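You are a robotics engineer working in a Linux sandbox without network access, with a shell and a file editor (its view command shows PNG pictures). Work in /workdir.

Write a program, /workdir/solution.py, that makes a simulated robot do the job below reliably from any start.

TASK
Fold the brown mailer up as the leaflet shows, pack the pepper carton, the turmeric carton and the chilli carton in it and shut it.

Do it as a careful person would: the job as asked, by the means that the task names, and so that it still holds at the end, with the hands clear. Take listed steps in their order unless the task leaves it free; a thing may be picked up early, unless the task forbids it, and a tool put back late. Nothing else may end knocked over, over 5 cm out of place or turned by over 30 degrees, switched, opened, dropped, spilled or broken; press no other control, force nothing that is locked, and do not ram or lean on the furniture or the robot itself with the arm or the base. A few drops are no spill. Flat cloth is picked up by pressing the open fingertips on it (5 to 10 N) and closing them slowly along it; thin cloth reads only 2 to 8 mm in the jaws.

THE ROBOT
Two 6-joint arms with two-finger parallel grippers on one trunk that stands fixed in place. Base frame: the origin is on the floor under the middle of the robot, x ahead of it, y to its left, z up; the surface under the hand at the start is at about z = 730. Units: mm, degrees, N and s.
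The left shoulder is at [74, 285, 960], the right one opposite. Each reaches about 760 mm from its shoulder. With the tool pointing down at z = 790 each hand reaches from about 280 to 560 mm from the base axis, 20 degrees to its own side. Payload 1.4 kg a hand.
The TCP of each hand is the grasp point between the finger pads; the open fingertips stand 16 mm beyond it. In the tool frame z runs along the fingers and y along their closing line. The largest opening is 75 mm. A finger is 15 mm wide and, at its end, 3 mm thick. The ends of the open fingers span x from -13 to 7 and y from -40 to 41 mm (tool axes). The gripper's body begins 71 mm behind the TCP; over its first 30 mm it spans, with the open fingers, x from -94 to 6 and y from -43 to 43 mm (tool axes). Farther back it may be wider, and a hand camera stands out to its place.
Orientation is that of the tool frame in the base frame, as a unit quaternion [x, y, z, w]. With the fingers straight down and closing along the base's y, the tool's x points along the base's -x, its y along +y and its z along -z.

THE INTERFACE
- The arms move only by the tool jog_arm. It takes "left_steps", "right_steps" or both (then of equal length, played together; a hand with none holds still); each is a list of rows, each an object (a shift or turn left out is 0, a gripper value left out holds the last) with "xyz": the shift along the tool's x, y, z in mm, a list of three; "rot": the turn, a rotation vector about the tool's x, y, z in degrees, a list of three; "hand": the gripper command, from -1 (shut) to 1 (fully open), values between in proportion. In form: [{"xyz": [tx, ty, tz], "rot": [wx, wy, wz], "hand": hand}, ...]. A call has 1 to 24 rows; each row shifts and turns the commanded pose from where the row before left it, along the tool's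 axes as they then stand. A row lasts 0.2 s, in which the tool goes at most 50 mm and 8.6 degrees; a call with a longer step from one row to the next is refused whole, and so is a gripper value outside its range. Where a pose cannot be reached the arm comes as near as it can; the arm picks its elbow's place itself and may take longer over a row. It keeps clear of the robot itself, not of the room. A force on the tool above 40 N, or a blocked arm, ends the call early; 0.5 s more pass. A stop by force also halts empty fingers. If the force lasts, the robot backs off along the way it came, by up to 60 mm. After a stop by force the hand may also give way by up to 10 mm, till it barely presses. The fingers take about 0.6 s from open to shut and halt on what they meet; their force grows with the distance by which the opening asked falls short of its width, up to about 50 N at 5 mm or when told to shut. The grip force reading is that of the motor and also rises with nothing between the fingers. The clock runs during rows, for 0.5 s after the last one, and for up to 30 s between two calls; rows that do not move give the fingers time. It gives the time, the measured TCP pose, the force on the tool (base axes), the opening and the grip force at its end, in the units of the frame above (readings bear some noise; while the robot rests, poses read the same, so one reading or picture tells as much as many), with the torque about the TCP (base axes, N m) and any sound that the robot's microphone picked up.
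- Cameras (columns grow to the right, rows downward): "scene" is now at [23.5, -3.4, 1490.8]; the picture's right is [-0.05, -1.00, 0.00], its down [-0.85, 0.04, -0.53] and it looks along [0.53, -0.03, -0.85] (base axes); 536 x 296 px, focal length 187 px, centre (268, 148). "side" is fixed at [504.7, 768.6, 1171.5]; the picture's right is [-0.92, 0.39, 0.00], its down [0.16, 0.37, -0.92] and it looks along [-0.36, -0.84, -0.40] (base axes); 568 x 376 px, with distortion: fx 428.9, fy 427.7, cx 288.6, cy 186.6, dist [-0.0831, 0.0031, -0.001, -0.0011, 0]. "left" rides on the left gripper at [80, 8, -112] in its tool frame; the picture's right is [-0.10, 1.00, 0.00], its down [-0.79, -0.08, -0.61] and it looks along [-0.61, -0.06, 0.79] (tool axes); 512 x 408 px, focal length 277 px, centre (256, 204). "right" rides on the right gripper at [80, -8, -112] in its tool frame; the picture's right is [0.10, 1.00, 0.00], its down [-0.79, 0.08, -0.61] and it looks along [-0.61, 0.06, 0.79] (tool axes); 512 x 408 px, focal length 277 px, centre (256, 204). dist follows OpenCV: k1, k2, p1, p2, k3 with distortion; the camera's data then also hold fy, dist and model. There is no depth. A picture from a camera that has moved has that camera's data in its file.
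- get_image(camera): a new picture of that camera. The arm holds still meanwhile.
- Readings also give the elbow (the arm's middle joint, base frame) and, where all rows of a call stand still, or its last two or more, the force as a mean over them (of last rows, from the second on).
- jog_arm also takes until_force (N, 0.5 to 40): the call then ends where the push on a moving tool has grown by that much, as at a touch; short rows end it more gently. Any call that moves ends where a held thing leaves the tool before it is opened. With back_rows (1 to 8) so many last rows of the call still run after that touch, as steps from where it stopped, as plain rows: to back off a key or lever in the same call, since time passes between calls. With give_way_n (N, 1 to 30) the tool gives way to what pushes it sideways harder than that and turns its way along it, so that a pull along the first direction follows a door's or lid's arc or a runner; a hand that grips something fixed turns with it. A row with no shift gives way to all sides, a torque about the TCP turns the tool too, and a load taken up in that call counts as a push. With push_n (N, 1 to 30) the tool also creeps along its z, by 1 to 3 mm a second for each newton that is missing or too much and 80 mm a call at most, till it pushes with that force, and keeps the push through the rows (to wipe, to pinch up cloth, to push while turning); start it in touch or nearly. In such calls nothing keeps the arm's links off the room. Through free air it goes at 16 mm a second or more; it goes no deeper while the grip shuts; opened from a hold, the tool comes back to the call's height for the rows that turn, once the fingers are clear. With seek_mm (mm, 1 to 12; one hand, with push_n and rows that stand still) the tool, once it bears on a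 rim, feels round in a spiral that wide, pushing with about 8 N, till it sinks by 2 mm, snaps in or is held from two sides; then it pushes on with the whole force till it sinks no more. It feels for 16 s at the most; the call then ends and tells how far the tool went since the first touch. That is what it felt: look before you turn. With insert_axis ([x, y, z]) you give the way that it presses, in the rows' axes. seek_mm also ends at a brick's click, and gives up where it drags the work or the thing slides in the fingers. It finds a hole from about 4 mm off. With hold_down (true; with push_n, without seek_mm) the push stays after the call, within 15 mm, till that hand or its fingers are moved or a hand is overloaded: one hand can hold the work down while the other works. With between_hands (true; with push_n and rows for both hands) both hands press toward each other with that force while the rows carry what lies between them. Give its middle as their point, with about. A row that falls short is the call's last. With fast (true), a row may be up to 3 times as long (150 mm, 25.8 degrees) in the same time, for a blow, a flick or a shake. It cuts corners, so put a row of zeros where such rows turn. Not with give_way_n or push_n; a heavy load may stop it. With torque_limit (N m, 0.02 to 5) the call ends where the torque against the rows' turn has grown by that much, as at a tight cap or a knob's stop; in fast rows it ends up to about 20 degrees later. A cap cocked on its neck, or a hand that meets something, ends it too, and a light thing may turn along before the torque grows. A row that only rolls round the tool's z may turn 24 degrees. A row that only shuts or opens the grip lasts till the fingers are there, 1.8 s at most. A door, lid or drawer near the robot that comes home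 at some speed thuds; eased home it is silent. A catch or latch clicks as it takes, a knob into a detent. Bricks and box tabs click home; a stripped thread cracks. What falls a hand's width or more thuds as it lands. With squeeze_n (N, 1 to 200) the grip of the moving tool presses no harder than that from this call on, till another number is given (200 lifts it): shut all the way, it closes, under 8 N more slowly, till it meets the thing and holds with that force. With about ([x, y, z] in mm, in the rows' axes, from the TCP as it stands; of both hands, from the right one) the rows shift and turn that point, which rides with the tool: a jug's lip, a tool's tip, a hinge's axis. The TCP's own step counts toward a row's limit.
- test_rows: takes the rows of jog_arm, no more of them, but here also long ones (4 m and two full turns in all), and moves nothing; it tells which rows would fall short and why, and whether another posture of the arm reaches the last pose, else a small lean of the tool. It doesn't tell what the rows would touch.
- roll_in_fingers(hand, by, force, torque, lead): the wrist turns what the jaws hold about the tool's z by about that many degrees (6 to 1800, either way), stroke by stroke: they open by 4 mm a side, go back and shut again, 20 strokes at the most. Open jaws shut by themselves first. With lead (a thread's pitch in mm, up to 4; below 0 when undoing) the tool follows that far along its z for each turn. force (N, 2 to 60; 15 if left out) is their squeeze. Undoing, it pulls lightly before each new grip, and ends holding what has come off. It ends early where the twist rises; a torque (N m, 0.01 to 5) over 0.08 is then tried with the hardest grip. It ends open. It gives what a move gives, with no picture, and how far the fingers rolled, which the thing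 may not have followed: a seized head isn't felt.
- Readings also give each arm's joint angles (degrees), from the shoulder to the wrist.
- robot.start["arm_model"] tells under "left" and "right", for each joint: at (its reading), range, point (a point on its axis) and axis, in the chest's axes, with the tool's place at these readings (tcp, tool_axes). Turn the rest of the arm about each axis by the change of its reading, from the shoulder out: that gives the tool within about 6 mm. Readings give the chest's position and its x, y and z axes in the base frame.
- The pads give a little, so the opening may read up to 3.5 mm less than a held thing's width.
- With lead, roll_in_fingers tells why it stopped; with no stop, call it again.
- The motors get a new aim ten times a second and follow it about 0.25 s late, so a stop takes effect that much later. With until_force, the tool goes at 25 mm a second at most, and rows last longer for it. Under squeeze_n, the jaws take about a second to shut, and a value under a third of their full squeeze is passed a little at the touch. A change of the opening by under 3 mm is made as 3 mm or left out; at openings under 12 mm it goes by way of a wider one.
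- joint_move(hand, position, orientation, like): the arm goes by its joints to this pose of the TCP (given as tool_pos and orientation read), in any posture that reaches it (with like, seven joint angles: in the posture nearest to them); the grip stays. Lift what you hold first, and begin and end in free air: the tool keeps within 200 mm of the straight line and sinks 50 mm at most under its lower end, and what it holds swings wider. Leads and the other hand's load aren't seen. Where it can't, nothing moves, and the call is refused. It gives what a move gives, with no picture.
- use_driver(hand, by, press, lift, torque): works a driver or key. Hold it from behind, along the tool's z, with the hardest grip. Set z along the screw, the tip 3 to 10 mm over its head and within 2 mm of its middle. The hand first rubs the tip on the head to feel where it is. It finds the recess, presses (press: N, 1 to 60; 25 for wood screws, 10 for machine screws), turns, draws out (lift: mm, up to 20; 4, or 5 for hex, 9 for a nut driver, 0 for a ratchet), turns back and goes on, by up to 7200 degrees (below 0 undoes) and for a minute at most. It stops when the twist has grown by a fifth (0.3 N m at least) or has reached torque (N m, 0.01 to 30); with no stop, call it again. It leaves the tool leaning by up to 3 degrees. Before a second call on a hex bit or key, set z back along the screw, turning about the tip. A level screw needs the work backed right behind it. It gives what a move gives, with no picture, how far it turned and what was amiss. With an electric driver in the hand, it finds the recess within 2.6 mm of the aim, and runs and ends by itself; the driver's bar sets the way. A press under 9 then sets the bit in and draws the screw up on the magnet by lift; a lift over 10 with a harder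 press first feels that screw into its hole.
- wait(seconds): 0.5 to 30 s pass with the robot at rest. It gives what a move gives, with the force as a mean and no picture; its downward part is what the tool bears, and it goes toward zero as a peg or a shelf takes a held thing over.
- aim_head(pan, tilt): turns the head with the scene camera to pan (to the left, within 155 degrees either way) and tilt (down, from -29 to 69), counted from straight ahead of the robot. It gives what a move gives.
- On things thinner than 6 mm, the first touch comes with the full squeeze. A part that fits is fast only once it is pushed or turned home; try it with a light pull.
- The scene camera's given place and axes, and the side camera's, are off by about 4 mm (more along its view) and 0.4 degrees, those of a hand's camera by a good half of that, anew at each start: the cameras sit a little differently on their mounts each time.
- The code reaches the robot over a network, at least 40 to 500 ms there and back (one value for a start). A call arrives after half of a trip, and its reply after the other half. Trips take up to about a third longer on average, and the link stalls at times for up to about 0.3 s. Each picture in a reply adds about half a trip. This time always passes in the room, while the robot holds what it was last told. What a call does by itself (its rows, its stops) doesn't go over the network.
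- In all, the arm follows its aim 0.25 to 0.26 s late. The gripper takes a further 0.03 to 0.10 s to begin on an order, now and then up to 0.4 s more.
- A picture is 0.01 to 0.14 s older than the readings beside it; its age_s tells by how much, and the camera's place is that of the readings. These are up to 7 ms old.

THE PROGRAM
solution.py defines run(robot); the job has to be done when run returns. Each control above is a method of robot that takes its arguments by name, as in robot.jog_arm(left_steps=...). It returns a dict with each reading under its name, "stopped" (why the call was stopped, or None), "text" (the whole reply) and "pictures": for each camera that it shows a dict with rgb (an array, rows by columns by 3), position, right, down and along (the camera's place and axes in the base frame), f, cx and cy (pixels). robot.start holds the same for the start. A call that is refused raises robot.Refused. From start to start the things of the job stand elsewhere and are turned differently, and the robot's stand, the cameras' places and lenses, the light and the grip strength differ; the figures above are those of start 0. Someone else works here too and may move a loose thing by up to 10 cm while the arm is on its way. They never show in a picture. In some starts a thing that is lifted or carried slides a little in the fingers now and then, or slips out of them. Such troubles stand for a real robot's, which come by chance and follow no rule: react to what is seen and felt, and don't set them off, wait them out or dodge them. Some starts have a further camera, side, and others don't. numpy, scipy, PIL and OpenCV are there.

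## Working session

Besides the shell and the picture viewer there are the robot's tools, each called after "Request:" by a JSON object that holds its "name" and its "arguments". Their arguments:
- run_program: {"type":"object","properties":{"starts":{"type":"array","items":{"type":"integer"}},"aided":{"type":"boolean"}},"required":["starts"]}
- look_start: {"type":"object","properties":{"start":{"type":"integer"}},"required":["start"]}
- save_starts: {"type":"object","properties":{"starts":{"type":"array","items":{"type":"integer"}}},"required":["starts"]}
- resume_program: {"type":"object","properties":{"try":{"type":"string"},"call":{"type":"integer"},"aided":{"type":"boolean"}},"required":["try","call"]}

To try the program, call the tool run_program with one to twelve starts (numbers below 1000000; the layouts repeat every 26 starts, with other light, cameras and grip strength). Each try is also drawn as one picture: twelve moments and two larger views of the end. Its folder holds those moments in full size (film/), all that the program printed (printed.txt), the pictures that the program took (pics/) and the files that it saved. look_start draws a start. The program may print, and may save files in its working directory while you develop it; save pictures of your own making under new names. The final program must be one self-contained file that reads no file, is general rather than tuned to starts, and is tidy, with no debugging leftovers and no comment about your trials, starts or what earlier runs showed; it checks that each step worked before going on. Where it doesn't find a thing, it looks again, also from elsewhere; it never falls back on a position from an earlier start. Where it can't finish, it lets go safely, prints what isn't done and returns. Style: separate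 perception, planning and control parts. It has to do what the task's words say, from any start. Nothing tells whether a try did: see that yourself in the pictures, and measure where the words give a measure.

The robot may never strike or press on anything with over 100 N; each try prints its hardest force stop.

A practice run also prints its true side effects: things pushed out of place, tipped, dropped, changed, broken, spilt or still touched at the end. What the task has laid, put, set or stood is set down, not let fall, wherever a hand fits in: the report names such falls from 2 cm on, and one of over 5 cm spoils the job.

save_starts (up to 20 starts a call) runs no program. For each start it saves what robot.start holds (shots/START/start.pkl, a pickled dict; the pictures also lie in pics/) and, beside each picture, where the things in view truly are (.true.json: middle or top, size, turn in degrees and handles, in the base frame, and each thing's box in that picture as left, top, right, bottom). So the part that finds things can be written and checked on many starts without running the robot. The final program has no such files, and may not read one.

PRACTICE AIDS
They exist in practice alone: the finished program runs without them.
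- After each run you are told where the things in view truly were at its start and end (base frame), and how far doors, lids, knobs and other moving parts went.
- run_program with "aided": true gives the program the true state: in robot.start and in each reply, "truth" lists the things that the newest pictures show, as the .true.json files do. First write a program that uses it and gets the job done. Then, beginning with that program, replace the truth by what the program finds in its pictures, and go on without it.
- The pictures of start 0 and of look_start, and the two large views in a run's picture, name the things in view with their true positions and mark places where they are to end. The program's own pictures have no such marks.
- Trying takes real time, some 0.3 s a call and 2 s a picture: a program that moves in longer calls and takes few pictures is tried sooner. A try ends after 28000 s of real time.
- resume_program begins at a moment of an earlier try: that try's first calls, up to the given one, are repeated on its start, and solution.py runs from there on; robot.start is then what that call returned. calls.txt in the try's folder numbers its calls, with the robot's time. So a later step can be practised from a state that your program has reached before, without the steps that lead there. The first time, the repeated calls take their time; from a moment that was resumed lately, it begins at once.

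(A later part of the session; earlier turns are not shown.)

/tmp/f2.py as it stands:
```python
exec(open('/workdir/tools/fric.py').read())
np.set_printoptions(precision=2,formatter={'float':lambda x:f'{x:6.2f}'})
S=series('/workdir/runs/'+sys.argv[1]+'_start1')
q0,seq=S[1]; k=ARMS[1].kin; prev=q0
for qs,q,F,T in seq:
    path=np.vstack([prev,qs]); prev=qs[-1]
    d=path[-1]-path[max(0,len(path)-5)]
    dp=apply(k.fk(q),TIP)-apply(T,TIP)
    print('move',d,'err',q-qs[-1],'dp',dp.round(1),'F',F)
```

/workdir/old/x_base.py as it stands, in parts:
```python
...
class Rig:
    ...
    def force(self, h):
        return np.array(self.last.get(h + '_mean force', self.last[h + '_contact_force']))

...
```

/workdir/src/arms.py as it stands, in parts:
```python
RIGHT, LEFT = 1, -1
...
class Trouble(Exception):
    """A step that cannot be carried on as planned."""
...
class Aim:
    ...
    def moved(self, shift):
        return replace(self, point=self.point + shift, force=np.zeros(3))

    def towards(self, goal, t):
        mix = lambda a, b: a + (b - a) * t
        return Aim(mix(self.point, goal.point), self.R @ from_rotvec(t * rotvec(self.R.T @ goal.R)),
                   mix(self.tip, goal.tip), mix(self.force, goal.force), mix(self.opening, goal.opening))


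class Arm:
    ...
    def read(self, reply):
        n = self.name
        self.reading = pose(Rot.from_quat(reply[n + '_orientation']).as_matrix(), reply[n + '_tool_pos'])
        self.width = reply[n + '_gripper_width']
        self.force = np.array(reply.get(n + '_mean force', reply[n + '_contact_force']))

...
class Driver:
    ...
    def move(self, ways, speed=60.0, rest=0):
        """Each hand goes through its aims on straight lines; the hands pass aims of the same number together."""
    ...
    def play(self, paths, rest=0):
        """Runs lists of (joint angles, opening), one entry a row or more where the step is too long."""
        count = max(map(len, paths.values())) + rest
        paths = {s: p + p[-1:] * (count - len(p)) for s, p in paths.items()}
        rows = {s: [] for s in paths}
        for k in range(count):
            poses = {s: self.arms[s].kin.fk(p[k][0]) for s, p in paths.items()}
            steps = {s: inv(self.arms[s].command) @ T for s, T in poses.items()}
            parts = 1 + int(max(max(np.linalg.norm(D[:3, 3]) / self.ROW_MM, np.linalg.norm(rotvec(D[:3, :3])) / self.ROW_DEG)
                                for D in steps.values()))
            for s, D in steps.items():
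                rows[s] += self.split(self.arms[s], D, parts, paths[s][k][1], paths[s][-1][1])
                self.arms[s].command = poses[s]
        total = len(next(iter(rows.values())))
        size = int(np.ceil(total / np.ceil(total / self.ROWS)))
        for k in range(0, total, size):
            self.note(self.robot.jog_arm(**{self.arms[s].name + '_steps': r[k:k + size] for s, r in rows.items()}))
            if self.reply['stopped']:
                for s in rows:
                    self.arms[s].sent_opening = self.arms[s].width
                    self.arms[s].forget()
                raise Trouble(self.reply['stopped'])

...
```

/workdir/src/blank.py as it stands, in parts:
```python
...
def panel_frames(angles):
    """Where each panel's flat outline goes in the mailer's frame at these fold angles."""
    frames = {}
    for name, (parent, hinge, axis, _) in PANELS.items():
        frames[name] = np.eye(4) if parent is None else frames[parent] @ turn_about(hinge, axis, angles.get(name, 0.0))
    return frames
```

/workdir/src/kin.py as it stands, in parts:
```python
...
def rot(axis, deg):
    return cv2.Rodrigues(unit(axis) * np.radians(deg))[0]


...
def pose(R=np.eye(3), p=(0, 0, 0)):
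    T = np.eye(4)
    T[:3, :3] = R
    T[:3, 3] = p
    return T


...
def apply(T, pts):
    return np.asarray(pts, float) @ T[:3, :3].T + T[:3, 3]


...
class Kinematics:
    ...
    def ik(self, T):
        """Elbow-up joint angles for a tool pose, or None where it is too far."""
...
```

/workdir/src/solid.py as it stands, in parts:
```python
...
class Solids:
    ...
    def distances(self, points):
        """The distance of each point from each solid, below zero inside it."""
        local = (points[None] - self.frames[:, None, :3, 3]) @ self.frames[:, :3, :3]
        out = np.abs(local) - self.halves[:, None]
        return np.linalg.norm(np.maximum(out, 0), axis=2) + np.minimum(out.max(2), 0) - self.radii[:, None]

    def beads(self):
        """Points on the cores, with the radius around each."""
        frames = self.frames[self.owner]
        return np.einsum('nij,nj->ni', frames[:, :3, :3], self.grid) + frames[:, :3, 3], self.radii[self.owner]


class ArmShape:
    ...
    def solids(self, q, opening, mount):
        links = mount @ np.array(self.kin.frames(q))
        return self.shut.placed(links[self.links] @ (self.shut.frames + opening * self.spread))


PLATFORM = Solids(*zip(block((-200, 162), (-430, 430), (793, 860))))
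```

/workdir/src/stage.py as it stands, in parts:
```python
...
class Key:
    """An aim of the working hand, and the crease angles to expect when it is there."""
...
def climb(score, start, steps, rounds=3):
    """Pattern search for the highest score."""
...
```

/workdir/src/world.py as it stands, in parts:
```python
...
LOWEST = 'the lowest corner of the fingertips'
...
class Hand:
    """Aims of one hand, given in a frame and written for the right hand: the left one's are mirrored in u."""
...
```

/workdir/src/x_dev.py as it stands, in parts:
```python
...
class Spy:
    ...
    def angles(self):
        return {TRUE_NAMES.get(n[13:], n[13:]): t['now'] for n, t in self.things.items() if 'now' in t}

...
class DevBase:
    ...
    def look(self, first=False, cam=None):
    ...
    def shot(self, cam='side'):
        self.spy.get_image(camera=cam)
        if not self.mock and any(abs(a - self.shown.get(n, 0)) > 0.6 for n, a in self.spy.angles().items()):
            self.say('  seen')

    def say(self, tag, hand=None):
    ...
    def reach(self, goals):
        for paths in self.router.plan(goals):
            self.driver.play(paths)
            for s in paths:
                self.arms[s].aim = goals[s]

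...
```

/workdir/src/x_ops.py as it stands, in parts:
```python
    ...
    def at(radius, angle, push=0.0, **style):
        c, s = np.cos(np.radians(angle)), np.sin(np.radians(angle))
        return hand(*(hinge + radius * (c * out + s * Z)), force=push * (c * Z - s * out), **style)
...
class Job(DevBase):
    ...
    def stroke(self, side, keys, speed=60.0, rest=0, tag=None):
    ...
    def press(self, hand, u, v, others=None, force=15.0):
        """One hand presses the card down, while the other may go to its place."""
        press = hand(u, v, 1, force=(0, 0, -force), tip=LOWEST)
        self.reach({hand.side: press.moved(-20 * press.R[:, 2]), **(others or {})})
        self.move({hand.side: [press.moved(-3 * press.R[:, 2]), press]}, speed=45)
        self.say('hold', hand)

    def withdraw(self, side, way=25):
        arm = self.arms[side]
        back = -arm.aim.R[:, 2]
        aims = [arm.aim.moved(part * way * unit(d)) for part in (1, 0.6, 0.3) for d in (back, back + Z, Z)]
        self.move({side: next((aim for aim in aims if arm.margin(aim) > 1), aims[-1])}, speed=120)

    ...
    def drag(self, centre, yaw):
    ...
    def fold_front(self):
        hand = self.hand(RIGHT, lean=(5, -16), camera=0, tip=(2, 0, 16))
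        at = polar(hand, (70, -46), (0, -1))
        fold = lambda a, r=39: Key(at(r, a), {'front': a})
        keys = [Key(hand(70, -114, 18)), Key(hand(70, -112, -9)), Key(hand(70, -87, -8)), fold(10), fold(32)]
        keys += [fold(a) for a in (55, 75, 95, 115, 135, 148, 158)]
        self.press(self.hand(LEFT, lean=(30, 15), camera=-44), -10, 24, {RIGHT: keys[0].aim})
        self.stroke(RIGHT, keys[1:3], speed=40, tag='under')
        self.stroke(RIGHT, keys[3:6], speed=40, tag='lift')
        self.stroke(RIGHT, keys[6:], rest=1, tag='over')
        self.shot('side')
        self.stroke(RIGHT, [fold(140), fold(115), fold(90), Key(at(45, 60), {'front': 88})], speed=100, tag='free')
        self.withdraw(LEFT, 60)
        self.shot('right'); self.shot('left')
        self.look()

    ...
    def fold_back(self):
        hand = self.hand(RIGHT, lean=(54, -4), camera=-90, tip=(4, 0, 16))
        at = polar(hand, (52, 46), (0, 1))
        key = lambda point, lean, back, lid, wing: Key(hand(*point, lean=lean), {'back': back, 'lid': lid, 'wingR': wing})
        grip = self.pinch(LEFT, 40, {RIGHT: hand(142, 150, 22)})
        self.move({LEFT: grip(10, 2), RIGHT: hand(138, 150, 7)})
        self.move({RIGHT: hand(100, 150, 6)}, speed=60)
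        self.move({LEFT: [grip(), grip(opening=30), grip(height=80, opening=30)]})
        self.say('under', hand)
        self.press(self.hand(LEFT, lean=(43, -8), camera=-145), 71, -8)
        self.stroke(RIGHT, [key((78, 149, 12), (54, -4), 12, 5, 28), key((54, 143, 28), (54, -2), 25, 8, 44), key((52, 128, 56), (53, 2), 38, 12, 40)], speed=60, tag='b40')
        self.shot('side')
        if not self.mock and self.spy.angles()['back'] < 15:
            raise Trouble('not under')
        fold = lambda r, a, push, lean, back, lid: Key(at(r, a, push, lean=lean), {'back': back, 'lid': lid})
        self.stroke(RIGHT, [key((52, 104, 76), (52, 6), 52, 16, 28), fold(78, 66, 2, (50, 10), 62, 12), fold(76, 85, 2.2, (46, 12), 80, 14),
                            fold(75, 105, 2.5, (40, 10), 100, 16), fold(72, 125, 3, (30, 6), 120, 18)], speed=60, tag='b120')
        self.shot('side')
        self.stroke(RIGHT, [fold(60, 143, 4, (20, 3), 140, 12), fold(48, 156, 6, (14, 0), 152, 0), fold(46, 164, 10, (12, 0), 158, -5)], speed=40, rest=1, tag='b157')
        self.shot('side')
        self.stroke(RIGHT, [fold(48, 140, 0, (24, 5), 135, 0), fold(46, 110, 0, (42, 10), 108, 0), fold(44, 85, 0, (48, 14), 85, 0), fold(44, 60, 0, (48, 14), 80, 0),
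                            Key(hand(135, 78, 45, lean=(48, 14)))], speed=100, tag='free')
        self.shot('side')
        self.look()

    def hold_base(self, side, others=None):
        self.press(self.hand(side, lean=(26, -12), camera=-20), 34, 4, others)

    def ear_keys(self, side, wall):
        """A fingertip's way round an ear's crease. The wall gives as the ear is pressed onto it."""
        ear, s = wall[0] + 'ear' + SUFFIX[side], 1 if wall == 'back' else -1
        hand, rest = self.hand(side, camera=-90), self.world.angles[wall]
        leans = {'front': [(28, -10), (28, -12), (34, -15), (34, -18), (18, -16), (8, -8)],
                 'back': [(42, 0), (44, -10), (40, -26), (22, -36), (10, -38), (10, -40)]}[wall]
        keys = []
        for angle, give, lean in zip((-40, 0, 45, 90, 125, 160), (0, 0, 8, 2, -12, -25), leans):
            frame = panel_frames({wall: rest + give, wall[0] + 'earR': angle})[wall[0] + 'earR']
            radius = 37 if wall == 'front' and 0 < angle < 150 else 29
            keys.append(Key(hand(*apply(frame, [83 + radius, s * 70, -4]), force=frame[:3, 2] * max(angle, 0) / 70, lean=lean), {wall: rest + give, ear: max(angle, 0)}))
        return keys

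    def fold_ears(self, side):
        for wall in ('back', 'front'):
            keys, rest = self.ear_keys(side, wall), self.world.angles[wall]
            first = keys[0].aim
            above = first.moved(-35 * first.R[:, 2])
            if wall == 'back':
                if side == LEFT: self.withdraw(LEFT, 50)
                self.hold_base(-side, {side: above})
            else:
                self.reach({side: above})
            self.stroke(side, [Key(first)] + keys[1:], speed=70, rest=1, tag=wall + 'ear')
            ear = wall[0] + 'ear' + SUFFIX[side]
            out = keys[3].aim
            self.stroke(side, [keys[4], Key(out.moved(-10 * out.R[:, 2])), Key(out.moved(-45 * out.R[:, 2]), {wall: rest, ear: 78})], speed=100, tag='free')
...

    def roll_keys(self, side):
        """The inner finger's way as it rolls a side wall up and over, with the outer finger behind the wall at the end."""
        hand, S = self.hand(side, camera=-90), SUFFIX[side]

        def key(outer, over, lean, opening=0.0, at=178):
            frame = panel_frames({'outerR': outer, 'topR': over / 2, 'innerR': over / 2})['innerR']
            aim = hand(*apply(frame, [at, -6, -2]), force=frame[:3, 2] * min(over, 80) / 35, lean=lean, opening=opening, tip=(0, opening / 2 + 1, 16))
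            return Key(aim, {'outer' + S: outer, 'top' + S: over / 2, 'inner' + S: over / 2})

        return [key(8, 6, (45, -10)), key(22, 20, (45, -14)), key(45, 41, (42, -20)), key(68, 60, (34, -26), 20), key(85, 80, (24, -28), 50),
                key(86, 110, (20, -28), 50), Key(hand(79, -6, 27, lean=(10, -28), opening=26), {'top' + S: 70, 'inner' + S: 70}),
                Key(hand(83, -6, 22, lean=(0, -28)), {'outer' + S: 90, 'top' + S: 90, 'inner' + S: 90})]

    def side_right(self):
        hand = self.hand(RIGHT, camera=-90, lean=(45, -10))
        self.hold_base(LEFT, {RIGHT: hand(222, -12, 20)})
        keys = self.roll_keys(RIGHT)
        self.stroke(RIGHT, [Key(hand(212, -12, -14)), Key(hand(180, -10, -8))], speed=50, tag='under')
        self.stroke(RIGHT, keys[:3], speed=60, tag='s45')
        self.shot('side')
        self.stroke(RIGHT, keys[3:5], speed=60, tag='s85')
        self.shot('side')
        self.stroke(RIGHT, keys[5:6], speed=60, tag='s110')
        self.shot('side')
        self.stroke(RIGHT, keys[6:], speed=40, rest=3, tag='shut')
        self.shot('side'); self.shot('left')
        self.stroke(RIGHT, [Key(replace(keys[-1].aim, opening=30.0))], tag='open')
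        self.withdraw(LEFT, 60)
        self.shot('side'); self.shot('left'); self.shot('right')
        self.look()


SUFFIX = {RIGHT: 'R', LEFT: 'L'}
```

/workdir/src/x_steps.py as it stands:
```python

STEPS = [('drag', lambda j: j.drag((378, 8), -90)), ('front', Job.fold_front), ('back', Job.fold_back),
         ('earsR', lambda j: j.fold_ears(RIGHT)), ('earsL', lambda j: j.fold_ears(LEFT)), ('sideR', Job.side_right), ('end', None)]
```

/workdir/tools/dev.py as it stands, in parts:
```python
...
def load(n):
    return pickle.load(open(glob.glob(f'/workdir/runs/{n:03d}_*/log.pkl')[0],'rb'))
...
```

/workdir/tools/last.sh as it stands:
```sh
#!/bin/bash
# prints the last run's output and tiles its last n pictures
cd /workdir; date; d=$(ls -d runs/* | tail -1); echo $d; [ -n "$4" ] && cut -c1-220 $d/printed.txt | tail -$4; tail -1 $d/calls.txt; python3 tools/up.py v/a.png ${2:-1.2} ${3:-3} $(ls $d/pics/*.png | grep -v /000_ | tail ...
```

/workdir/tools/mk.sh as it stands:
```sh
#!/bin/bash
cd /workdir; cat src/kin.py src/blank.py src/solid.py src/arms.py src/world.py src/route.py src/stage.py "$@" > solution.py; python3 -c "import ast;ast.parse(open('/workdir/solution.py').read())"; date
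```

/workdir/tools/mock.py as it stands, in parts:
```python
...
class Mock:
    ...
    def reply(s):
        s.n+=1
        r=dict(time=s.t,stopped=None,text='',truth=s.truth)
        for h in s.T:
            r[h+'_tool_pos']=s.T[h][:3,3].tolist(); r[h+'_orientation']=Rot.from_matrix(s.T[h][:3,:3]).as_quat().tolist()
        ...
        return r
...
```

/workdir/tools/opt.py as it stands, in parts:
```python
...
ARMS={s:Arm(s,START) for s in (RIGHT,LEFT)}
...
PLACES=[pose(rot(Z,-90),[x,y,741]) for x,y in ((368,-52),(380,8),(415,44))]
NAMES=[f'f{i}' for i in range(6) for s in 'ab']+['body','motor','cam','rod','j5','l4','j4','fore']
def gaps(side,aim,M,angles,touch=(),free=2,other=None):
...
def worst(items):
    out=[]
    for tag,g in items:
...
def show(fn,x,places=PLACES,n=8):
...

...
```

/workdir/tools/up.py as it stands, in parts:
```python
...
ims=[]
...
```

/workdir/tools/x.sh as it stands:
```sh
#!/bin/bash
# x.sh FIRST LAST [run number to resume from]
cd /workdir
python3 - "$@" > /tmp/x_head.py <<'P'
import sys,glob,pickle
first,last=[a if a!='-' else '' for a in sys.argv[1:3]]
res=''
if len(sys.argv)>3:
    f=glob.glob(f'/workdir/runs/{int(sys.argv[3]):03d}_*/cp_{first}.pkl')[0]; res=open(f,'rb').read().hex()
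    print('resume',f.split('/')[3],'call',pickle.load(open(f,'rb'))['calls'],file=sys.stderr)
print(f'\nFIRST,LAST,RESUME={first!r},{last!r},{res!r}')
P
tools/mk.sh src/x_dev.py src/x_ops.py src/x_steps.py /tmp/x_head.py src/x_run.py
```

```bash
cd /workdir; python3 /tmp/f2.py 024 | cut -c1-200 | tail -22 | head -14; python3 - <<'P'
import pickle
L=pickle.load(open('/workdir/runs/024_start1/log.pkl','rb'))['log']
for i in (22,31,32,33):
    r=L[i]['reply']; print(i+1,L[i]['call'],list(L[i]['args']),{k:v for k,v in r.items() if k not in('truth','pictures') and not k.startswith('chest')})
P
tools/last.sh 13 0.8 4 >/dev/null
```

```text
move [  4.17  -1.21   3.08  -7.45   0.66   6.93] err [ -0.09  -0.26   0.87  -0.33  -0.20  -0.20] dp [ -2.00  -0.80  -0.90] F [  5.90  -0.50  -3.00]
move [  1.50  -2.39  -3.33  10.60   0.00  -0.96] err [ -0.42   0.17  -0.16  -0.13   1.88  -0.84] dp [  4.80  -6.70  -5.80] F [ -6.60  -2.70   0.40]
move [  5.15  -9.01  13.95  -8.62  13.28   5.86] err [ -0.32  -0.39   0.56  -3.30  -0.52   0.03] dp [ 10.60   4.10   1.10] F [  6.60   0.50   1.40]
move [  1.58   2.30  -1.24   0.15   4.67   1.10] err [ -0.70  -1.72  -0.66   0.48  -3.33  -0.06] dp [  4.60   9.00  17.70] F [  4.10  -5.50  28.10]
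move [ -7.67   3.27  -7.44  13.05   1.51 -11.63] err [ -0.03  -1.19   1.97  -1.14  -0.22   0.16] dp [ -0.90   0.20   2.00] F [ -4.80   0.20   1.30]
move [  0.00   0.00   0.00   0.00   0.00   0.00] err [ -0.19  -0.11   0.63  -0.24  -0.18  -0.26] dp [ -1.80  -1.60  -1.20] F [  3.30   0.30  -2.10]
move [  0.00   0.00   0.00   0.00   0.00   0.00] err [ -0.19  -0.12   0.63  -0.23  -0.18  -0.26] dp [ -1.80  -1.60  -1.10] F [  2.30  -0.20  -0.80]
move [  4.20   5.24  -8.91   4.43   9.35   1.09] err [ -0.26  -0.42   0.69   0.97  -0.27  -0.47] dp [ -4.70  -6.00  -2.80] F [ -3.30  -3.20   1.10]
move [ -8.36 -13.17  15.51  -5.71 -15.24  -3.00] err [ -0.14   0.40   0.11  -0.52   0.32   0.39] dp [  1.10  -1.30  -1.80] F [  2.00   1.40  -1.80]
move [ -4.92   5.25  -2.35  13.98 -14.10  -3.42] err [ -0.06  -0.67   0.93  -0.39   0.33   0.48] dp [ -2.30  -2.10   0.00] F [ -2.20  -0.80   1.10]
move [  5.03   5.91 -10.84  17.44   5.35   3.37] err [  0.09  -0.42   0.66  -0.37   0.15  -0.12] dp [ -1.40  -1.10   0.20] F [ -1.80  -2.40   1.50]
move [-10.69  -7.19   8.12  -3.91 -12.83  -6.86] err [  0.04  -0.20   0.68  -0.78   0.30   0.40] dp [ -0.80  -0.70  -0.90] F [  1.60   1.40  -2.20]
move [  0.00   0.00   0.00   0.00   0.00   0.00] err [ -0.03  -0.48   0.74  -0.48  -0.06   0.23] dp [ -1.40  -0.90   0.80] F [  1.10  -0.40   1.10]
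move [  0.88   4.95  -0.85  -0.05   1.43   0.84] err [ -0.21  -1.44   0.01  -1.52  -1.15  -0.30] dp [  8.20   9.20  12.90] F [ -2.10  -2.70  19.50]
23 jog_arm ['right_steps'] {'stopped': None, 'time': 89.1, 'left_tool_pos': [372.0, 55.3, 761.8], 'left_orientation': [0.496, 0.827, -0.123, 0.233], 'left_contact_force': [-2.6, 4.2, 22.3], 'left_moment': [0.14, 0.07, 0.04], 'left_gripper_width': 0.5, 'left_grasp_force': 0.0, 'left_joint angles': [35.8, 31.0, 0.0, 123.0, -2.5, 78.5, -23.2], 'left_elbow': [186.0, 209.2, 1186.3], 'right_tool_pos': [329.3, -28.2, 786.9], 'right_orientation': [-0.026, 0.994, 0.073, 0.078], 'right_contact_force': [-1.8, -2.4, 1.5], 'right_moment': [0.09, -0.05, 0.0], 'right_gripper_width': 0.0, 'right_grasp_force': 40.2, 'right_joint angles': [40.8, 33.0, 0.0, 108.0, 26.8, 89.2, 38.0], 'right_elbow': [183.9, -192.9, 1181.1], "right joints allow a turn about the tool's z of": [80.0, 0.0], 'head pan, tilt': [5.2, 60.6]}
32 jog_arm ['left_steps'] {'stopped': None, 'time': 110.2, 'left_tool_pos': [279.6, 130.0, 809.7], 'left_orientation': [-0.114, 0.954, -0.252, 0.119], 'left_contact_force': [-0.6, -0.2, 1.9], 'left_moment': [0.06, 0.01, 0.01], 'left_gripper_width': 0.7, 'left_grasp_force': 0.2, 'left_joint angles': [21.1, 4.7, 0.0, 151.3, -2.9, 71.3, 39.3], 'left_elbow': [99.1, 285.0, 1223.0], 'right_tool_pos': [393.9, -1.5, 761.7], 'right_orientation': [-0.612, 0.753, 0.132, 0.204], 'right_contact_force': [-2.3, -4.0, 20.8], 'right_moment': [-0.12, 0.11, 0.01], 'right_gripper_width': 0.0, 'right_grasp_force': 39.8, 'right_joint angles': [39.6, 40.2, 0.0, 104.4, 11.1, 75.4, -35.4], 'right_elbow': [206.7, -179.0, 1162.0], "left joints allow a turn about the tool's z of": [170.0, -80.0], 'head pan, tilt': [5.2, 60.6]}
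33 jog_arm ['left_steps'] {'stopped': None, 'time': 111.7, 'left_tool_pos': [284.2, 118.2, 787.0], 'left_orientation': [-0.112, 0.954, -0.254, 0.113], 'left_contact_force': [-1.1, 0.7, 1.1], 'left_moment': [0.0, 0.01, -0.04], 'left_gripper_width': 0.7, 'left_grasp_force': 0.1, 'left_joint angles': [22.9, 12.6, 0.0, 150.5, -10.1, 71.5, 40.7], 'left_elbow': [132.0, 270.1, 1218.0], 'left hand out of reach, approached as far as the arm can': "row 3 (row 3: the arm would meet the robot's body; short by 9.0 mm and 0.0 degrees)", 'right_tool_pos': [394.0, -1.4, 761.7], 'right_orientation': [-0.612, 0.753, 0.132, 0.204], 'right_contact_force': [-2.6, -5.4, 20.7], 'right_moment': [-0.08, 0.1, -0.02], 'right_gripper_width': 0.0, 'right_grasp_force': 39.7, 'right_joint angles': [39.6, 40.2, 0.0, 104.4, 11.1, 75.4, -35.4], 'right_elbow': [206.7, -179.0, 1162.0], "left joints allow a turn about the tool's z of": [0.0, -70.0], 'head pan, tilt': [5.2, 60.6]}
34 jog_arm ['left_steps'] {'stopped': None, 'time': 112.7, 'left_tool_pos': [286.3, 119.1, 787.0], 'left_orientation': [-0.114, 0.953, -0.256, 0.117], 'left_contact_force': [-2.6, -0.6, 1.5], 'left_moment': [-0.03, -0.01, 0.04], 'left_gripper_width': 0.7, 'left_grasp_force': 0.1, 'left_joint angles': [22.6, 12.7, 0.0, 150.9, -11.0, 71.4, 40.8], 'left_elbow': [132.0, 270.1, 1218.0], 'left hand out of reach, approached as far as the arm can': "row 1 (row 1: the arm would meet the robot's body; short by 8.0 mm and 4.0 degrees)", 'right_tool_pos': [394.0, -1.4, 761.7], 'right_orientation': [-0.612, 0.753, 0.132, 0.204], 'right_contact_force': [-2.2, -3.9, 21.5], 'right_moment': [-0.13, 0.11, 0.04], 'right_gripper_width': 0.0, 'right_grasp_force': 39.9, 'right_joint angles': [39.6, 40.2, 0.0, 104.4, 11.1, 75.4, -35.4], 'right_elbow': [206.7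, -179.0, 1162.0], "left joints allow a turn about the tool's z of": [0.0, -80.0], 'head pan, tilt': [5.2, 60.6]}
```

View /workdir/runs/024_start1/film.png

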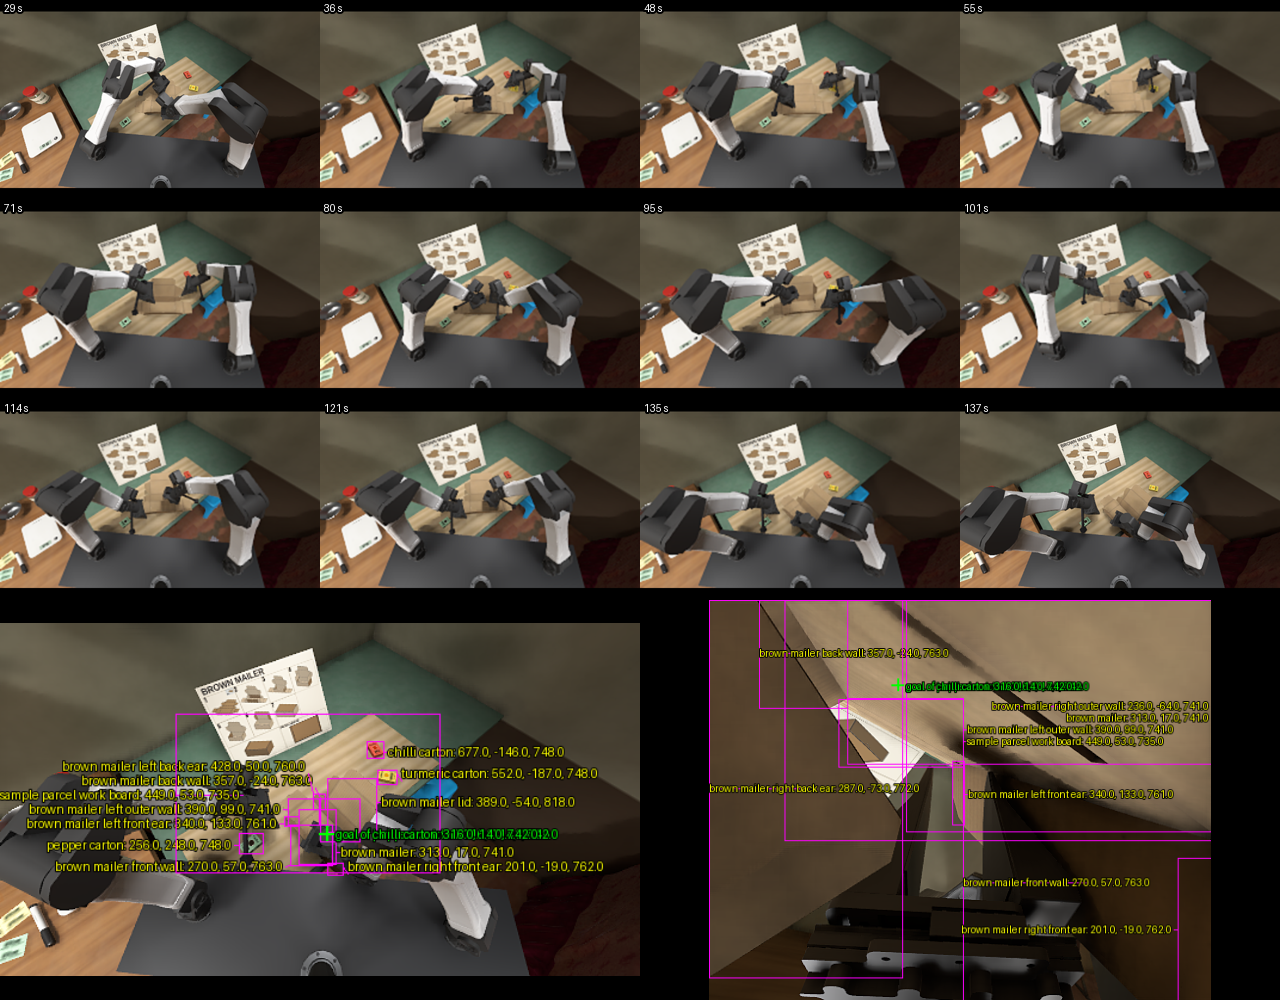

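```bash
cd /workdir; cat > /tmp/t4.py <<'P'
exec(open('/workdir/tools/opt.py').read())
import glob
# every shortfall in the logs, with the model's distance from the platform
for f in sorted(glob.glob('/workdir/runs/0[12]*/log.pkl')):
    for i,e in enumerate(pickle.load(open(f,'rb'))['log']):
        r=e.get('reply',{})
        for k,v in r.items():
            if 'out of reach' in k:
                s=LEFT if k.startswith('left') else RIGHT; a=ARMS[s]; n=a.name
                T=pose(Rot.from_quat(r[n+'_orientation']).as_matrix(),r[n+'_tool_pos']); q=a.kin.ik(T)
                so=a.solids(q,r[n+'_gripper_width']); p,rr=so.beads(); d=PLATFORM.distances(p)[0]-rr
                o=ARMS[-s]; To=pose(Rot.from_quat(r[o.name+'_orientation']).as_matrix(),r[o.name+'_tool_pos'])
                do=(o.solids(o.kin.ik(To),r[o.name+'_gripper_width']).distances(p)-rr)
                print(f[14:17],i,n,v[:70],'plat',d.min().round(),NAMES[so.owner[d.argmin()]],p[d.argmin()].round(),'other',do.min().round(),'q',q.round())
P
python3 /tmp/t4.py
```

```text
024 32 left row 3 (row 3: the arm would meet the robot's body; short by 9.0 mm and plat 2.0 cam [165. 163. 866.] other 79.0 q [ 23.  13. 151. -10.  72.  41.]
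024 33 left row 1 (row 1: the arm would meet the robot's body; short by 8.0 mm and plat 2.0 cam [167. 164. 865.] other 80.0 q [ 23.  13. 151. -11.  71.  41.]
024 36 left row 1 (row 1: the arm would meet the robot's body; short by 9.0 mm and plat 2.0 cam [167. 163. 865.] other 130.0 q [ 23.  13. 151. -11.  72.  41.]
024 37 left row 1 (row 1: the arm would meet the robot's body; short by 9.0 mm and plat 2.0 cam [167. 164. 865.] other 130.0 q [ 23.  13. 151. -11.  71.  41.]
024 45 right row 7 (row 7: the arm would meet the robot's body; short by 2.0 mm and plat 8.0 motor [189. -34. 888.] other 31.0 q [ 64.  39. 143. -62. 102. -16.]
```

```bash
cd /workdir; cat > /tmp/t2.py <<'P'
exec(open('/workdir/tools/opt.py').read())
def earpt(wall,theta,a,r,h=24,off=4):
    s=-1 if wall=='front' else 1
    ear=('fear' if s<0 else 'bear')+'R'
    return apply(panel_frames({wall:theta,ear:a})[ear],[83+r,s*(46+h),-off])
base={'front':88,'back':80,'wingR':28}
def mirror(A): return {(k[:-1]+{'R':'L','L':'R'}[k[-1]] if k[-1] in 'RL' else k):v for k,v in A.items()}
for wall,ear,rows in (('front','fearR',((-45,88,30,(25,-5,-60)),(0,88,32,(25,-8,-60)),(45,88,33,(28,-12,-60)),(90,88,33,(28,-16,-70)),(130,88,33,(22,-12,-80)),(168,88,33,(18,0,-85)))),
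                      ('back','bearR',((-45,80,29,(44,0,-90)),(0,84,29,(46,-18,-90)),(45,95,29,(42,-36,-90)),(90,88,29,(34,-44,-90)),(125,72,29,(16,-44,-90)),(160,58,29,(10,-42,-90))))):
  for a,th,r,seed in rows:
    p=earpt(wall,th,a,r)
    ang={**base,wall:th,ear:max(a-5,0)}
    if wall=='back': ang['fearR']=0
    else: ang['bearR']=90
    def fn(x,M):
        out=[]
        for s in (RIGHT,LEFT):
            A=ang if s==RIGHT else mirror(ang)
            aim=Hand(M,s,lean=(x[0],x[1]),camera=x[2])(*p)
            other=Hand(M,-s,lean=(28,0),camera=0,tip=(0,0,0))(45,-46,36)
            out.append((f's{s}',gaps(s,aim,M,A,touch=('fearR','fearL','bearR','bearL'),free=4,other=other)))
        return out
    print(wall,a,p.round(0)); show(fn,seed,n=3,places=PLACES[::2])
    x=np.array(seed,float)
    res=climb(lambda y:-4*np.log(np.exp(-np.minimum([w[0] for w in worst([(t,g) for M in PLACES[::2] for t,g in fn(y,M)])[:12]],20)/4).sum())-0.05*np.abs(y-x).sum(),x,[6,6,10],2)[0]
    show(fn,res,n=3,places=PLACES[::2])
P
time python3 /tmp/t2.py | cut -c1-150
```

```text
front -45 [101. -71.  23.]
(25, -5, -60) p1.s-1/fearL:f2=13 p0.s-1/fearL:f2=13 p0.s1/fearR:f2=13
[ 25. -11. -60.] p1.s-1/fearL:f2=16 p0.s-1/fearL:f2=16 p0.s1/fearR:f2=16
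front 0 [115. -51.  24.]
(25, -8, -60) p1.s-1/fearL:f2=19 p0.s-1/fearL:f2=19 p0.s1/fearR:f2=19
[ 28.  -8. -60.] p1.s-1/fearL:f2=20 p0.s-1/fearL:f2=20 p0.s1/fearR:f2=20
front 45 [109. -26.  25.]
(28, -12, -60) p1.s-1/wingL:body=10 p0.s-1/wingL:body=10 p0.s1/wingR:body=10
[ 31. -18. -60.] p0.s1/j3=18 p1.s-1/fearL:f2=20 p0.s-1/fearL:f2=20
front 90 [ 87. -14.  25.]
(28, -16, -70) p1.s1/wingR:f4=-1 p0.s1/wingR:f4=-1 p0.s-1/wingL:f4=-1
[ 58. -22. -70.] p0.s1/j3=14 p0.s-1/j3=18 p0.s1/wingR:f4=20
front 130 [ 65. -19.  25.]
(22, -12, -80) p1.s1/wingR:body=-11 p0.s1/wingR:body=-11 p0.s-1/wingL:body=-11
[ 22. -21. -90.] p0.s1/fearR:f2=5 p1.s1/fearR:f2=5 p1.s-1/fearL:f2=5
front 168 [ 52. -36.  24.]
(18, 0, -85) p0.s-1/wingL:body=-8 p1.s-1/wingL:body=-8 p1.s1/wingR:body=-8
[ 12.  -9. -80.] p1.s-1/front:f2=5 p0.s-1/front:f2=5 p0.s1/front:f2=5
back -45 [101.  73.  20.]
(44, 0, -90) p0.s-1/bearL:f2=19 p1.s-1/bearL:f2=19 p1.s1/bearR:f2=19
[ 44.   3. -90.] p0.s-1/bearL:f2=20 p1.s-1/bearL:f2=20 p1.s1/bearR:f2=20
back 0 [112.  52.  23.]
(46, -18, -90) p1.s-1/bearL:f2=16 p0.s-1/bearL:f2=16 p0.s1/bearR:f2=16
[ 46. -18. -90.] p1.s-1/bearL:f2=16 p0.s-1/bearL:f2=16 p0.s1/bearR:f2=16
back 45 [106.  26.  22.]
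(42, -36, -90) p0.s1/j3=11 p1.s1/wingR:f4=14 p0.s1/wingR:f4=14
[ 48. -30. -90.] p1.s-1/bearL:f2=17 p0.s-1/bearL:f2=17 p0.s1/bearR:f2=17
back 90 [87. 18. 25.]
(34, -44, -90) p0.s1/j3=-1 p1.s1/wingR:f4=0 p0.s1/wingR:f4=0
[ 40. -44. -80.] p0.s1/j3=-2 p0.s1/wingR:f4=3 p1.s1/wingR:f4=3
back 125 [70. 29. 31.]
(16, -44, -90) p0.s1/j3=11 p0.s-1/wingL:f4=14 p1.s-1/wingL:f4=14
[ 10. -41. -80.] p0.s1/j3=20 p0.s-1/bearL:f2=20 p1.s-1/bearL:f2=20
back 160 [57. 47. 28.]
(10, -42, -90) p0.s1/back:f0=16 p1.s1/back:f0=16 p0.s-1/back:f0=17
[ 10. -45. -90.] p0.s1/back:f0=17 p1.s1/back:f0=17 p0.s-1/back:f0=18
real	0m3.732s
user	0m3.876s
sys	0m0.048s
```

```bash
cd /workdir; cat >> tools/opt.py <<'P'
def mirror(A): return {(k[:-1]+{'R':'L','L':'R'}[k[-1]] if k[-1] in 'RL' else k):v for k,v in A.items()}
def path_tune(make,seed,steps,touch=(),free=4,other=None,sides=(RIGHT,LEFT),places=None,cap=18,smooth=.012,rounds=2,sub=3,quiet=False):
    """make(i,x,M,side)->(aim,angles for the right hand); tunes x of each key."""
    places=places or PLACES[::2]; X=np.array(seed,float); n=len(X); touch=tuple(touch)+tuple(mirror({t:0 for t in touch}))
    def seg(i,X):
        out=[]
        for pi,M in enumerate(places):
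            for s in sides:
                (a,A),(b,B)=make(i,X[i],M,s),make(i+1,X[i+1],M,s)
                for t in np.arange(0 if i==0 else 1,sub+1)/sub:
                    ang={k:A.get(k,0)+(B.get(k,0)-A.get(k,0))*t for k in {**A,**B}}
                    out.append((f'{i+t:.1f}p{pi}{"R" if s>0 else "L"}',gaps(s,a.towards(b,t),M,ang if s==RIGHT else mirror(ang),touch,free,other and other(M,-s))))
        return out
    def cost(i,X):
        v=np.minimum([min(g.values()) for _,g in seg(i,X)],cap)
        return np.exp(-v/4).mean()*90+smooth*((X[i+1]-X[i])**2).sum()/30
    C=[cost(i,X) for i in range(n-1)]; st=np.array(steps,float)
    for r in range(rounds):
        better=True
        while better:
            better=False
            for i in range(n):
                for m in np.r_[np.diag(st),-np.diag(st)]:
                    if not m.any(): continue
                    while True:
                        Y=X.copy(); Y[i]+=m; ks=[k for k in (i-1,i) if 0<=k<n-1]; c=[cost(k,Y) for k in ks]
                        if sum(c)<sum(C[k] for k in ks)-.02:
                            X=Y; better=True
                            for k,v in zip(ks,c): C[k]=v
                        else: break
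        st/=2
    print([tuple(int(round(v)) for v in x) for x in X],f'cost {sum(C):.1f}')
    print('   ',' | '.join(' '.join(f'{t}={g:.0f}' for g,t in worst(seg(i,X))[:1]) for i in range(n-1)))
    return X
P
cat > /tmp/t2.py <<'P'
exec(open('/workdir/tools/opt.py').read())
wall=sys.argv[1]
def earpt(wall,theta,a,r,h=24,off=4):
    s=-1 if wall=='front' else 1
    ear=('fear' if s<0 else 'bear')+'R'
    return apply(panel_frames({wall:theta,ear:a})[ear],[83+r,s*(46+h),-off])
base={'front':88,'back':80,'wingR':28}
rows={'front':((-45,88,32),(0,88,33),(45,88,35),(90,88,36),(130,88,36),(165,88,36)),'back':((-45,80,29),(0,84,29),(45,92,29),(90,82,29),(125,70,29),(160,58,29))}[wall]
def make(i,x,M,s):
    a,th,r=rows[i]; ear=wall[0]+'earR'
    return Hand(M,s,lean=x[:2],camera=x[2])(*earpt(wall,th,a,r)),{**base,wall:th,ear:max(a-5,0),('fearR' if wall=='back' else 'bearR'):(0 if wall=='back' else 90)}
other=lambda M,s:Hand(M,s,lean=(33,0),camera=0,tip=(0,0,0))(50,-46,42)
seeds={'front':[[(20,0,0)]*6,[(25,-8,-45)]*6],'back':[[(44,0,-90),(46,-18,-90),(46,-32,-90),(36,-42,-85),(12,-42,-80),(10,-42,-90)],[(45,0,-60),(45,-10,-45),(45,-20,-20),(35,-25,0),(25,-25,0),(20,-25,0)]]}[wall]
for sd in seeds: path_tune(make,sd,[6,6,12],touch=('fearR','bearR'),other=other,sub=2)
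P
(time python3 /tmp/t2.py front) 2>&1 | cut -c1-250 & python3 /tmp/t2.py back | cut -c1-250; wait
```

```text
[(38, 12, -90), (40, 15, -90), (52, -5, -90), (54, -36, -97), (-6, -48, -98), (4, -51, -102)] cost 15.8
    1.0p0L/bearL:f2=18 | 1.5p1L/bearL:f2=16 | 3.0p0R/j3=11 | 3.5p0R/j3=5 | 5.0p0R/j3=18
[(57, 12, -84), (69, 8, -81), (57, -20, 16), (23, -25, 12), (31, -25, 0), (32, -25, 0)] cost 15.2
    0.5p0L/bearL:f2=16 | 2.0p1L/wingL:f4=11 | 2.5p0R/j3=9 | 3.5p0R/j3=18 | 5.0p0R/back:f0=15
[(26, -3, 0), (32, -3, 0), (44, 0, 6), (56, 0, 12), (35, 0, -12), (32, 6, -12)] cost 23.2
    0.0p0R/j3=17 | 1.5p1L/fearL:f2=19 | 3.0p1L/floor=21 | 4.0p1L/fearL:f2=12 | 5.0p1L/fearL:f2=6
[(31, -8, -45), (31, -8, -33), (43, -8, -21), (49, -5, -3), (37, -5, -27), (25, -2, -51)] cost 26.8
    0.0p0R/j3=16 | 1.5p1L/fearL:f2=20 | 3.0p1L/fearL:f2=20 | 4.0p1R/fearR:f2=10 | 5.0p0R/lid:body=6

real	0m40.399s
user	0m40.196s
sys	0m0.044s
```

```bash
cd /workdir; python3 - <<'P'
s=open('src/arms.py').read()
s=s.replace('''            if self.reply['stopped']:
                for s in rows:''','''            hitch = self.reply['stopped'] or next((key for key in self.reply if 'out of reach' in key), None)
            if hitch:
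                for s in rows:''').replace("raise Trouble(self.reply['stopped'])","raise Trouble(hitch)")
open('src/arms.py','w').write(s)
s=open('src/x_ops.py').read()
i=s.index("        fold = lambda r, a, push, lean, back, lid"); j=s.index("    def roll_keys")
s=s[:i]+'''        fold = lambda r, a, push, lean, back, lid: Key(at(r, a, push, lean=lean), {'back': back, 'lid': lid})
        rise = [key((52, 104, 76), (52, 6), 52, 16, 28), fold(78, 66, 2, (50, 10), 62, 12), fold(76, 85, 2.2, (46, 12), 80, 14), fold(75, 105, 2.5, (40, 10), 100, 10)]
        self.stroke(RIGHT, rise + [fold(74, 114, 2.5, (36, 8), 110, 6)], speed=70, tag='b110')
        self.stroke(RIGHT, [fold(76, 85, 0, (46, 12), 80, 0), fold(78, 62, 0, (50, 10), 62, 0), key((52, 110, 50), (52, 6), 58, 0, 25)], speed=120, tag='rest')
        flap = self.hand(LEFT, lean=(40, -8), camera=-140)
        self.move({LEFT: [flap(78, -14, 14, tip=LOWEST), flap(130, -10, 12, tip=LOWEST), flap(130, -10, 1, force=(0, 0, -15), tip=LOWEST)]}, speed=70)
        self.say('flap', flap)
        self.stroke(RIGHT, rise[1:] + [fold(72, 125, 3, (30, 6), 120, 8)], speed=80, tag='b120')
        self.stroke(RIGHT, [fold(60, 143, 4, (20, 3), 140, 6), fold(48, 156, 6, (14, 0), 152, 0), fold(46, 164, 8, (12, 0), 158, -5)], speed=40, rest=1, tag='b157')
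        self.shot('side')
        self.stroke(RIGHT, [fold(48, 140, 0, (24, 5), 135, 0), fold(46, 110, 0, (42, 10), 108, 0), fold(44, 85, 0, (48, 14), 85, 0), fold(44, 60, 0, (48, 14), 80, 0),
                            Key(hand(135, 78, 45, lean=(48, 14)))], speed=100, tag='free')
        self.withdraw(LEFT, 50)
        self.shot('side')
        self.look()

    def hold_wall(self, side, others=None):
        """Pinches the front wall, sets the mailer on its work place and holds it down there."""
        grip = lambda frame, z, **k: Hand(frame, side, lean=(32, 0), camera=0, tip=(0, 0, 0))(46, -46, z, **k)
        above = grip(self.world.mailer, 38, opening=40)
        self.reach({side: above.moved(-50 * above.R[:, 2]), **(others or {})})
        self.move({side: [above, grip(self.world.mailer, 38)]}, rest=2)
        self.world.mailer = pose(rot(Z, -90), [378, 8, 741])
        self.move({side: [grip(self.world.mailer, 38), grip(self.world.mailer, 38, force=(0, 0, -8))]}, speed=40)
        self.world.angles['front'] = 90
        self.say('wall', self.hand(side))
        self.look()

    def let_go(self, side):
        arm = self.arms[side]
        self.move({side: [arm.aim.moved(0 * Z), replace(arm.aim.moved(0 * Z), opening=36.0)]})
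        self.withdraw(side, 55)

    def ear_keys(self, side, wall):
        """A fingertip's way round an ear's crease. The back wall gives as its ear is pressed onto it."""
        ear, s = wall[0] + 'ear' + SUFFIX[side], 1 if wall == 'back' else -1
        hand, rest = self.hand(side), self.world.angles[wall]
        table = {'front': [(-45, 0, 34, (28, -3), 0), (0, 0, 36, (32, -3), 0), (45, 0, 38, (38, 0), 0), (90, 0, 40, (38, 0), 0),
                           (130, 0, 42, (32, 0), -6), (170, 0, 42, (28, 0), -10)],
                 'back': [(-48, 0, 29, (42, 8), -90), (0, 2, 29, (44, 4), -90), (45, 10, 29, (50, -14), -92), (90, 2, 29, (44, -38), -96),
                          (125, -10, 29, (8, -46), -96), (158, -22, 29, (6, -46), -96)]}[wall]
        keys = []
        for angle, give, radius, lean, camera in table:
            frame = panel_frames({wall: rest + give, wall[0] + 'earR': angle})[wall[0] + 'earR']
            point = apply(frame, [83 + radius, s * (70 if wall == 'back' else 73), -4])
            keys.append(Key(hand(*point, force=frame[:3, 2] * max(angle, 0) / 70, lean=lean, camera=camera), {wall: rest + give, ear: max(angle, 0)}))
        return keys

    def fold_ears(self, side):
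        if self.arms[side].aim.point[2] < 790:
            self.let_go(side)
        self.hold_wall(-side)
        for wall in ('back', 'front'):
            keys, rest = self.ear_keys(side, wall), self.world.angles[wall]
            first = keys[0].aim
            self.reach({side: first.moved(-35 * first.R[:, 2])})
            self.stroke(side, keys[:4], speed=70, tag=wall + 'ear90')
            self.stroke(side, keys[4:], speed=70, rest=1, tag=wall + 'ear')
            self.shot('side')
            ear = wall[0] + 'ear' + SUFFIX[side]
            out = keys[4].aim
            self.stroke(side, [keys[4], Key(out.moved(-60 * out.R[:, 2]), {wall: rest, ear: 85})], speed=100, tag='free')
        self.look()

'''+s[j:]
s=s.replace("self.press(self.hand(LEFT, lean=(43, -8), camera=-145), 71, -8)","self.press(self.hand(LEFT, lean=(40, -8), camera=-140), 66, -14)")
s=s.replace("self.hold_base(LEFT, {RIGHT: hand(222, -12, 20)})","self.reach({RIGHT: hand(222, -12, 20)})")
s=s.replace('''        self.withdraw(LEFT, 60)
        self.shot('side'); self.shot('left'); self.shot('right')''','''        self.let_go(LEFT)
        self.shot('side'); self.shot('left'); self.shot('right')''')
s=s.replace("        if self.arms[side].aim.point[2] < 790:\n","        if self.arms[side].aim.force.any():\n")
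open('src/x_ops.py','w').write(s)
open('src/x_steps.py','w').write('''

STEPS = [('drag', lambda j: j.drag((378, 8), -90)), ('front', Job.fold_front), ('back', Job.fold_back),
         ('earsL', lambda j: j.fold_ears(LEFT)), ('earsR', lambda j: j.fold_ears(RIGHT)), ('sideR', Job.side_right), ('end', None)]
''')
P
tools/x.sh back sideR 17; python3 tools/mock.py | cut -c1-150 | grep -vE "^ *[0-9]+ +[0-9]+s [a-z0-9]+.[0-9] +[rl]\[[a-zA-Z]+:f[01]:-?[0-9]\] *$"| sed 's/[lr]\[front:f[12]:-\?[0-9]\]//' | grep -E "\[|!!|==|TR|time"
```

```text
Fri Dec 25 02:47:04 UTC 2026
== back
  7   20s hold            l[fearL:f4:2]   !!lfloor=1
  8   22s b40.0           r[wingR:f3:-5] l[fearL:f4:2]   !!lfloor=1
  9   22s b40.1           r[lid:f2:-2 tuck:f3:6 wingR:f4:-5] l[fearL:f4:2]   !!lfloor=1
 10   23s b40.2           r[lid:f2:-1 tuck:f4:5 wingR:f2:-4] l[fearL:f4:2]   !!lfloor=1
 12   24s b110.0          r[lid:f2:0 tuck:f4:4 wingR:f3:-1] l[fearL:f4:2]   !!lfloor=1
 13   25s b110.1          r[lid:f2:-3 wingR:f4:-4] l[fearL:f4:2]   !!lfloor=1
 14   25s b110.2          r[lid:f1:-2 wingR:f2:-1] l[fearL:f4:2]   !!lfloor=1
 15   26s b110.3          r[lid:f1:0 wingR:f2:-1] l[fearL:f4:2]   !!lfloor=1
 16   26s b110.4          r[lid:f1:0 wingR:f2:0] l[fearL:f4:2 wingL:body:6]   !!lfloor=1
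 17   27s rest.0          r[lid:f3:-6 wingR:f3:-3] l[fearL:f4:2]   !!lfloor=1
 18   28s rest.1          r[lid:f2:-3 wingR:f4:-6] l[fearL:f4:2]   !!lfloor=1
 19   28s rest.2          r[lid:f4:5 wingR:f4:4] l[fearL:f4:2]   !!lfloor=1
 20   31s flap            r[lid:f4:5 wingR:f4:4]   !!lfloor=4
 21   32s b120.0          r[lid:f2:-3 wingR:f4:-4]   !!lfloor=4
 22   33s b120.1          r[lid:f1:-2 wingR:f2:-1]   !!lfloor=4
 23   33s b120.2          r[lid:f1:0 wingR:f2:-1]   !!lfloor=4
 24   34s b120.3          r[lid:f1:-0 wingR:f2:3]   !!lfloor=4
 25   35s b157.0          r[back:f0:2 lid:f0:1]   !!lfloor=4
 26   36s b157.1          r[back:f0:-1 lid:f0:-1]   !!lfloor=4
 27   36s b157.2          r[back:f0:-1 lid:f0:-1]   !!lfloor=4
 29   38s free.0          r[back:f0:-1 lid:f0:-1]   !!lfloor=4
 30   39s free.1          r[back:f0:-1 lid:f0:-0 wingR:f2:5]   !!lfloor=4
 31   39s free.2          r[back:f0:-1 lid:f0:-1 bearR:f2:5 wingR:f2:2]   !!lfloor=4
 32   39s free.3            !!lfloor=4
 33   40s free.4            !!lfloor=4
== earsL
 41   55s backear90.1      l[bearL:f1:-2] 
 42   55s backear90.2      l[bearL:f0:1] 
 43   56s backear90.3      l[bearL:f0:1]   !!lm=5j3
 44   58s backear.0        l[bearL:f0:0]   !!lm=5j3
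 45   59s backear.1        l[bearL:f0:2] 
 47   60s free.0           l[bearL:f0:0] 
 51   67s frontear90.1     l[fearL:f0:-0] 
 52   68s frontear90.2     l[fearL:f0:-0] 
 53   68s frontear90.3     l[fearL:f0:-2] 
 54   70s frontear.0       l[fearL:f0:-0] 
 55   70s frontear.1       l[front:f1:-1 fearL:f1:-2]   !!arms=5body
 57   72s free.0           l[fearL:f0:-0]   !!arms=17body
== earsR
 66   87s backear90.1     r[bearR:f1:-2]  
 67   88s backear90.2     r[bearR:f0:1]  
 68   88s backear90.3     r[bearR:f0:1 wingR:f4:6]  
 69   90s backear.0       r[bearR:f0:-0]  
 70   91s backear.1       r[bearR:f0:2]  
 72   92s free.0          r[bearR:f0:-0]  
 76   99s frontear90.1    r[fearR:f0:-0]  
 77  100s frontear90.2    r[fearR:f0:-0]  
 78  101s frontear90.3    r[fearR:f0:-2]  
 79  102s frontear.0      r[fearR:f0:-0]  
 80  103s frontear.1      r[front:f2:-1 fearR:f1:-1]    !!arms=6body
 82  104s free.0          r[fearR:f0:-0]    !!arms=17body
== sideR
 87  112s s45.0           r[innerR:f0:-2]  
 88  113s s45.1           r[innerR:f1:-2]  
 89  114s s45.2           r[innerR:f0:1]  
 91  116s s85.0           r[innerR:f0:4]  
 92  117s s85.1           r[innerR:f0:2]  
 94  118s s110.0          r[innerR:f0:-1]  
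 96  120s shut.0          r[fearR:f0:5 outerR:f0:5 innerR:f0:-1]  
 97  120s shut.1          r[fearR:f1:-3 bearR:f0:7 outerR:f1:-3 topR:f2:-3 innerR:f2:-2]  
time 124resume 017_start1 call 14
```

```bash
cd /workdir; sed -i "s/lean=(32, 0), camera=0, tip=(0, 0, 0))(46, -46, z/lean=(36, 0), camera=0, tip=(0, 0, 0))(56, -46, z/; s/(130, 0, 42, (32, 0), -6), (170, 0, 42, (28, 0), -10)/(130, 0, 41, (34, 0), -10), (168, 0, 39, (32, 0), -20)/; s/lean=(40, -8), camera=-140), 66, -14)/lean=(40, -6), camera=-140), 66, -8)/" src/x_ops.py; tools/x.sh back sideR 17; python3 tools/mock.py | cut -c1-150 | grep -E "arms|wall|hold|TR|time|frontear.1"
```

```text
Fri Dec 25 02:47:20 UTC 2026
  7   20s hold              !!lfloor=1
 38   50s wall            r[front:f2:-5 fearR:f3:-2]   !!rm=3j4
 55   70s frontear.1      r[front:f2:-5 fearR:f3:-2] l[front:f2:-3 fearL:f0:-1] 
 63   80s wall            l[front:f2:-5 fearL:f3:-2] 
 80  102s frontear.1      r[front:f2:-3 fearR:f0:-1] l[front:f2:-5 fearL:f3:-2] 
time 124resume 017_start1 call 14
```

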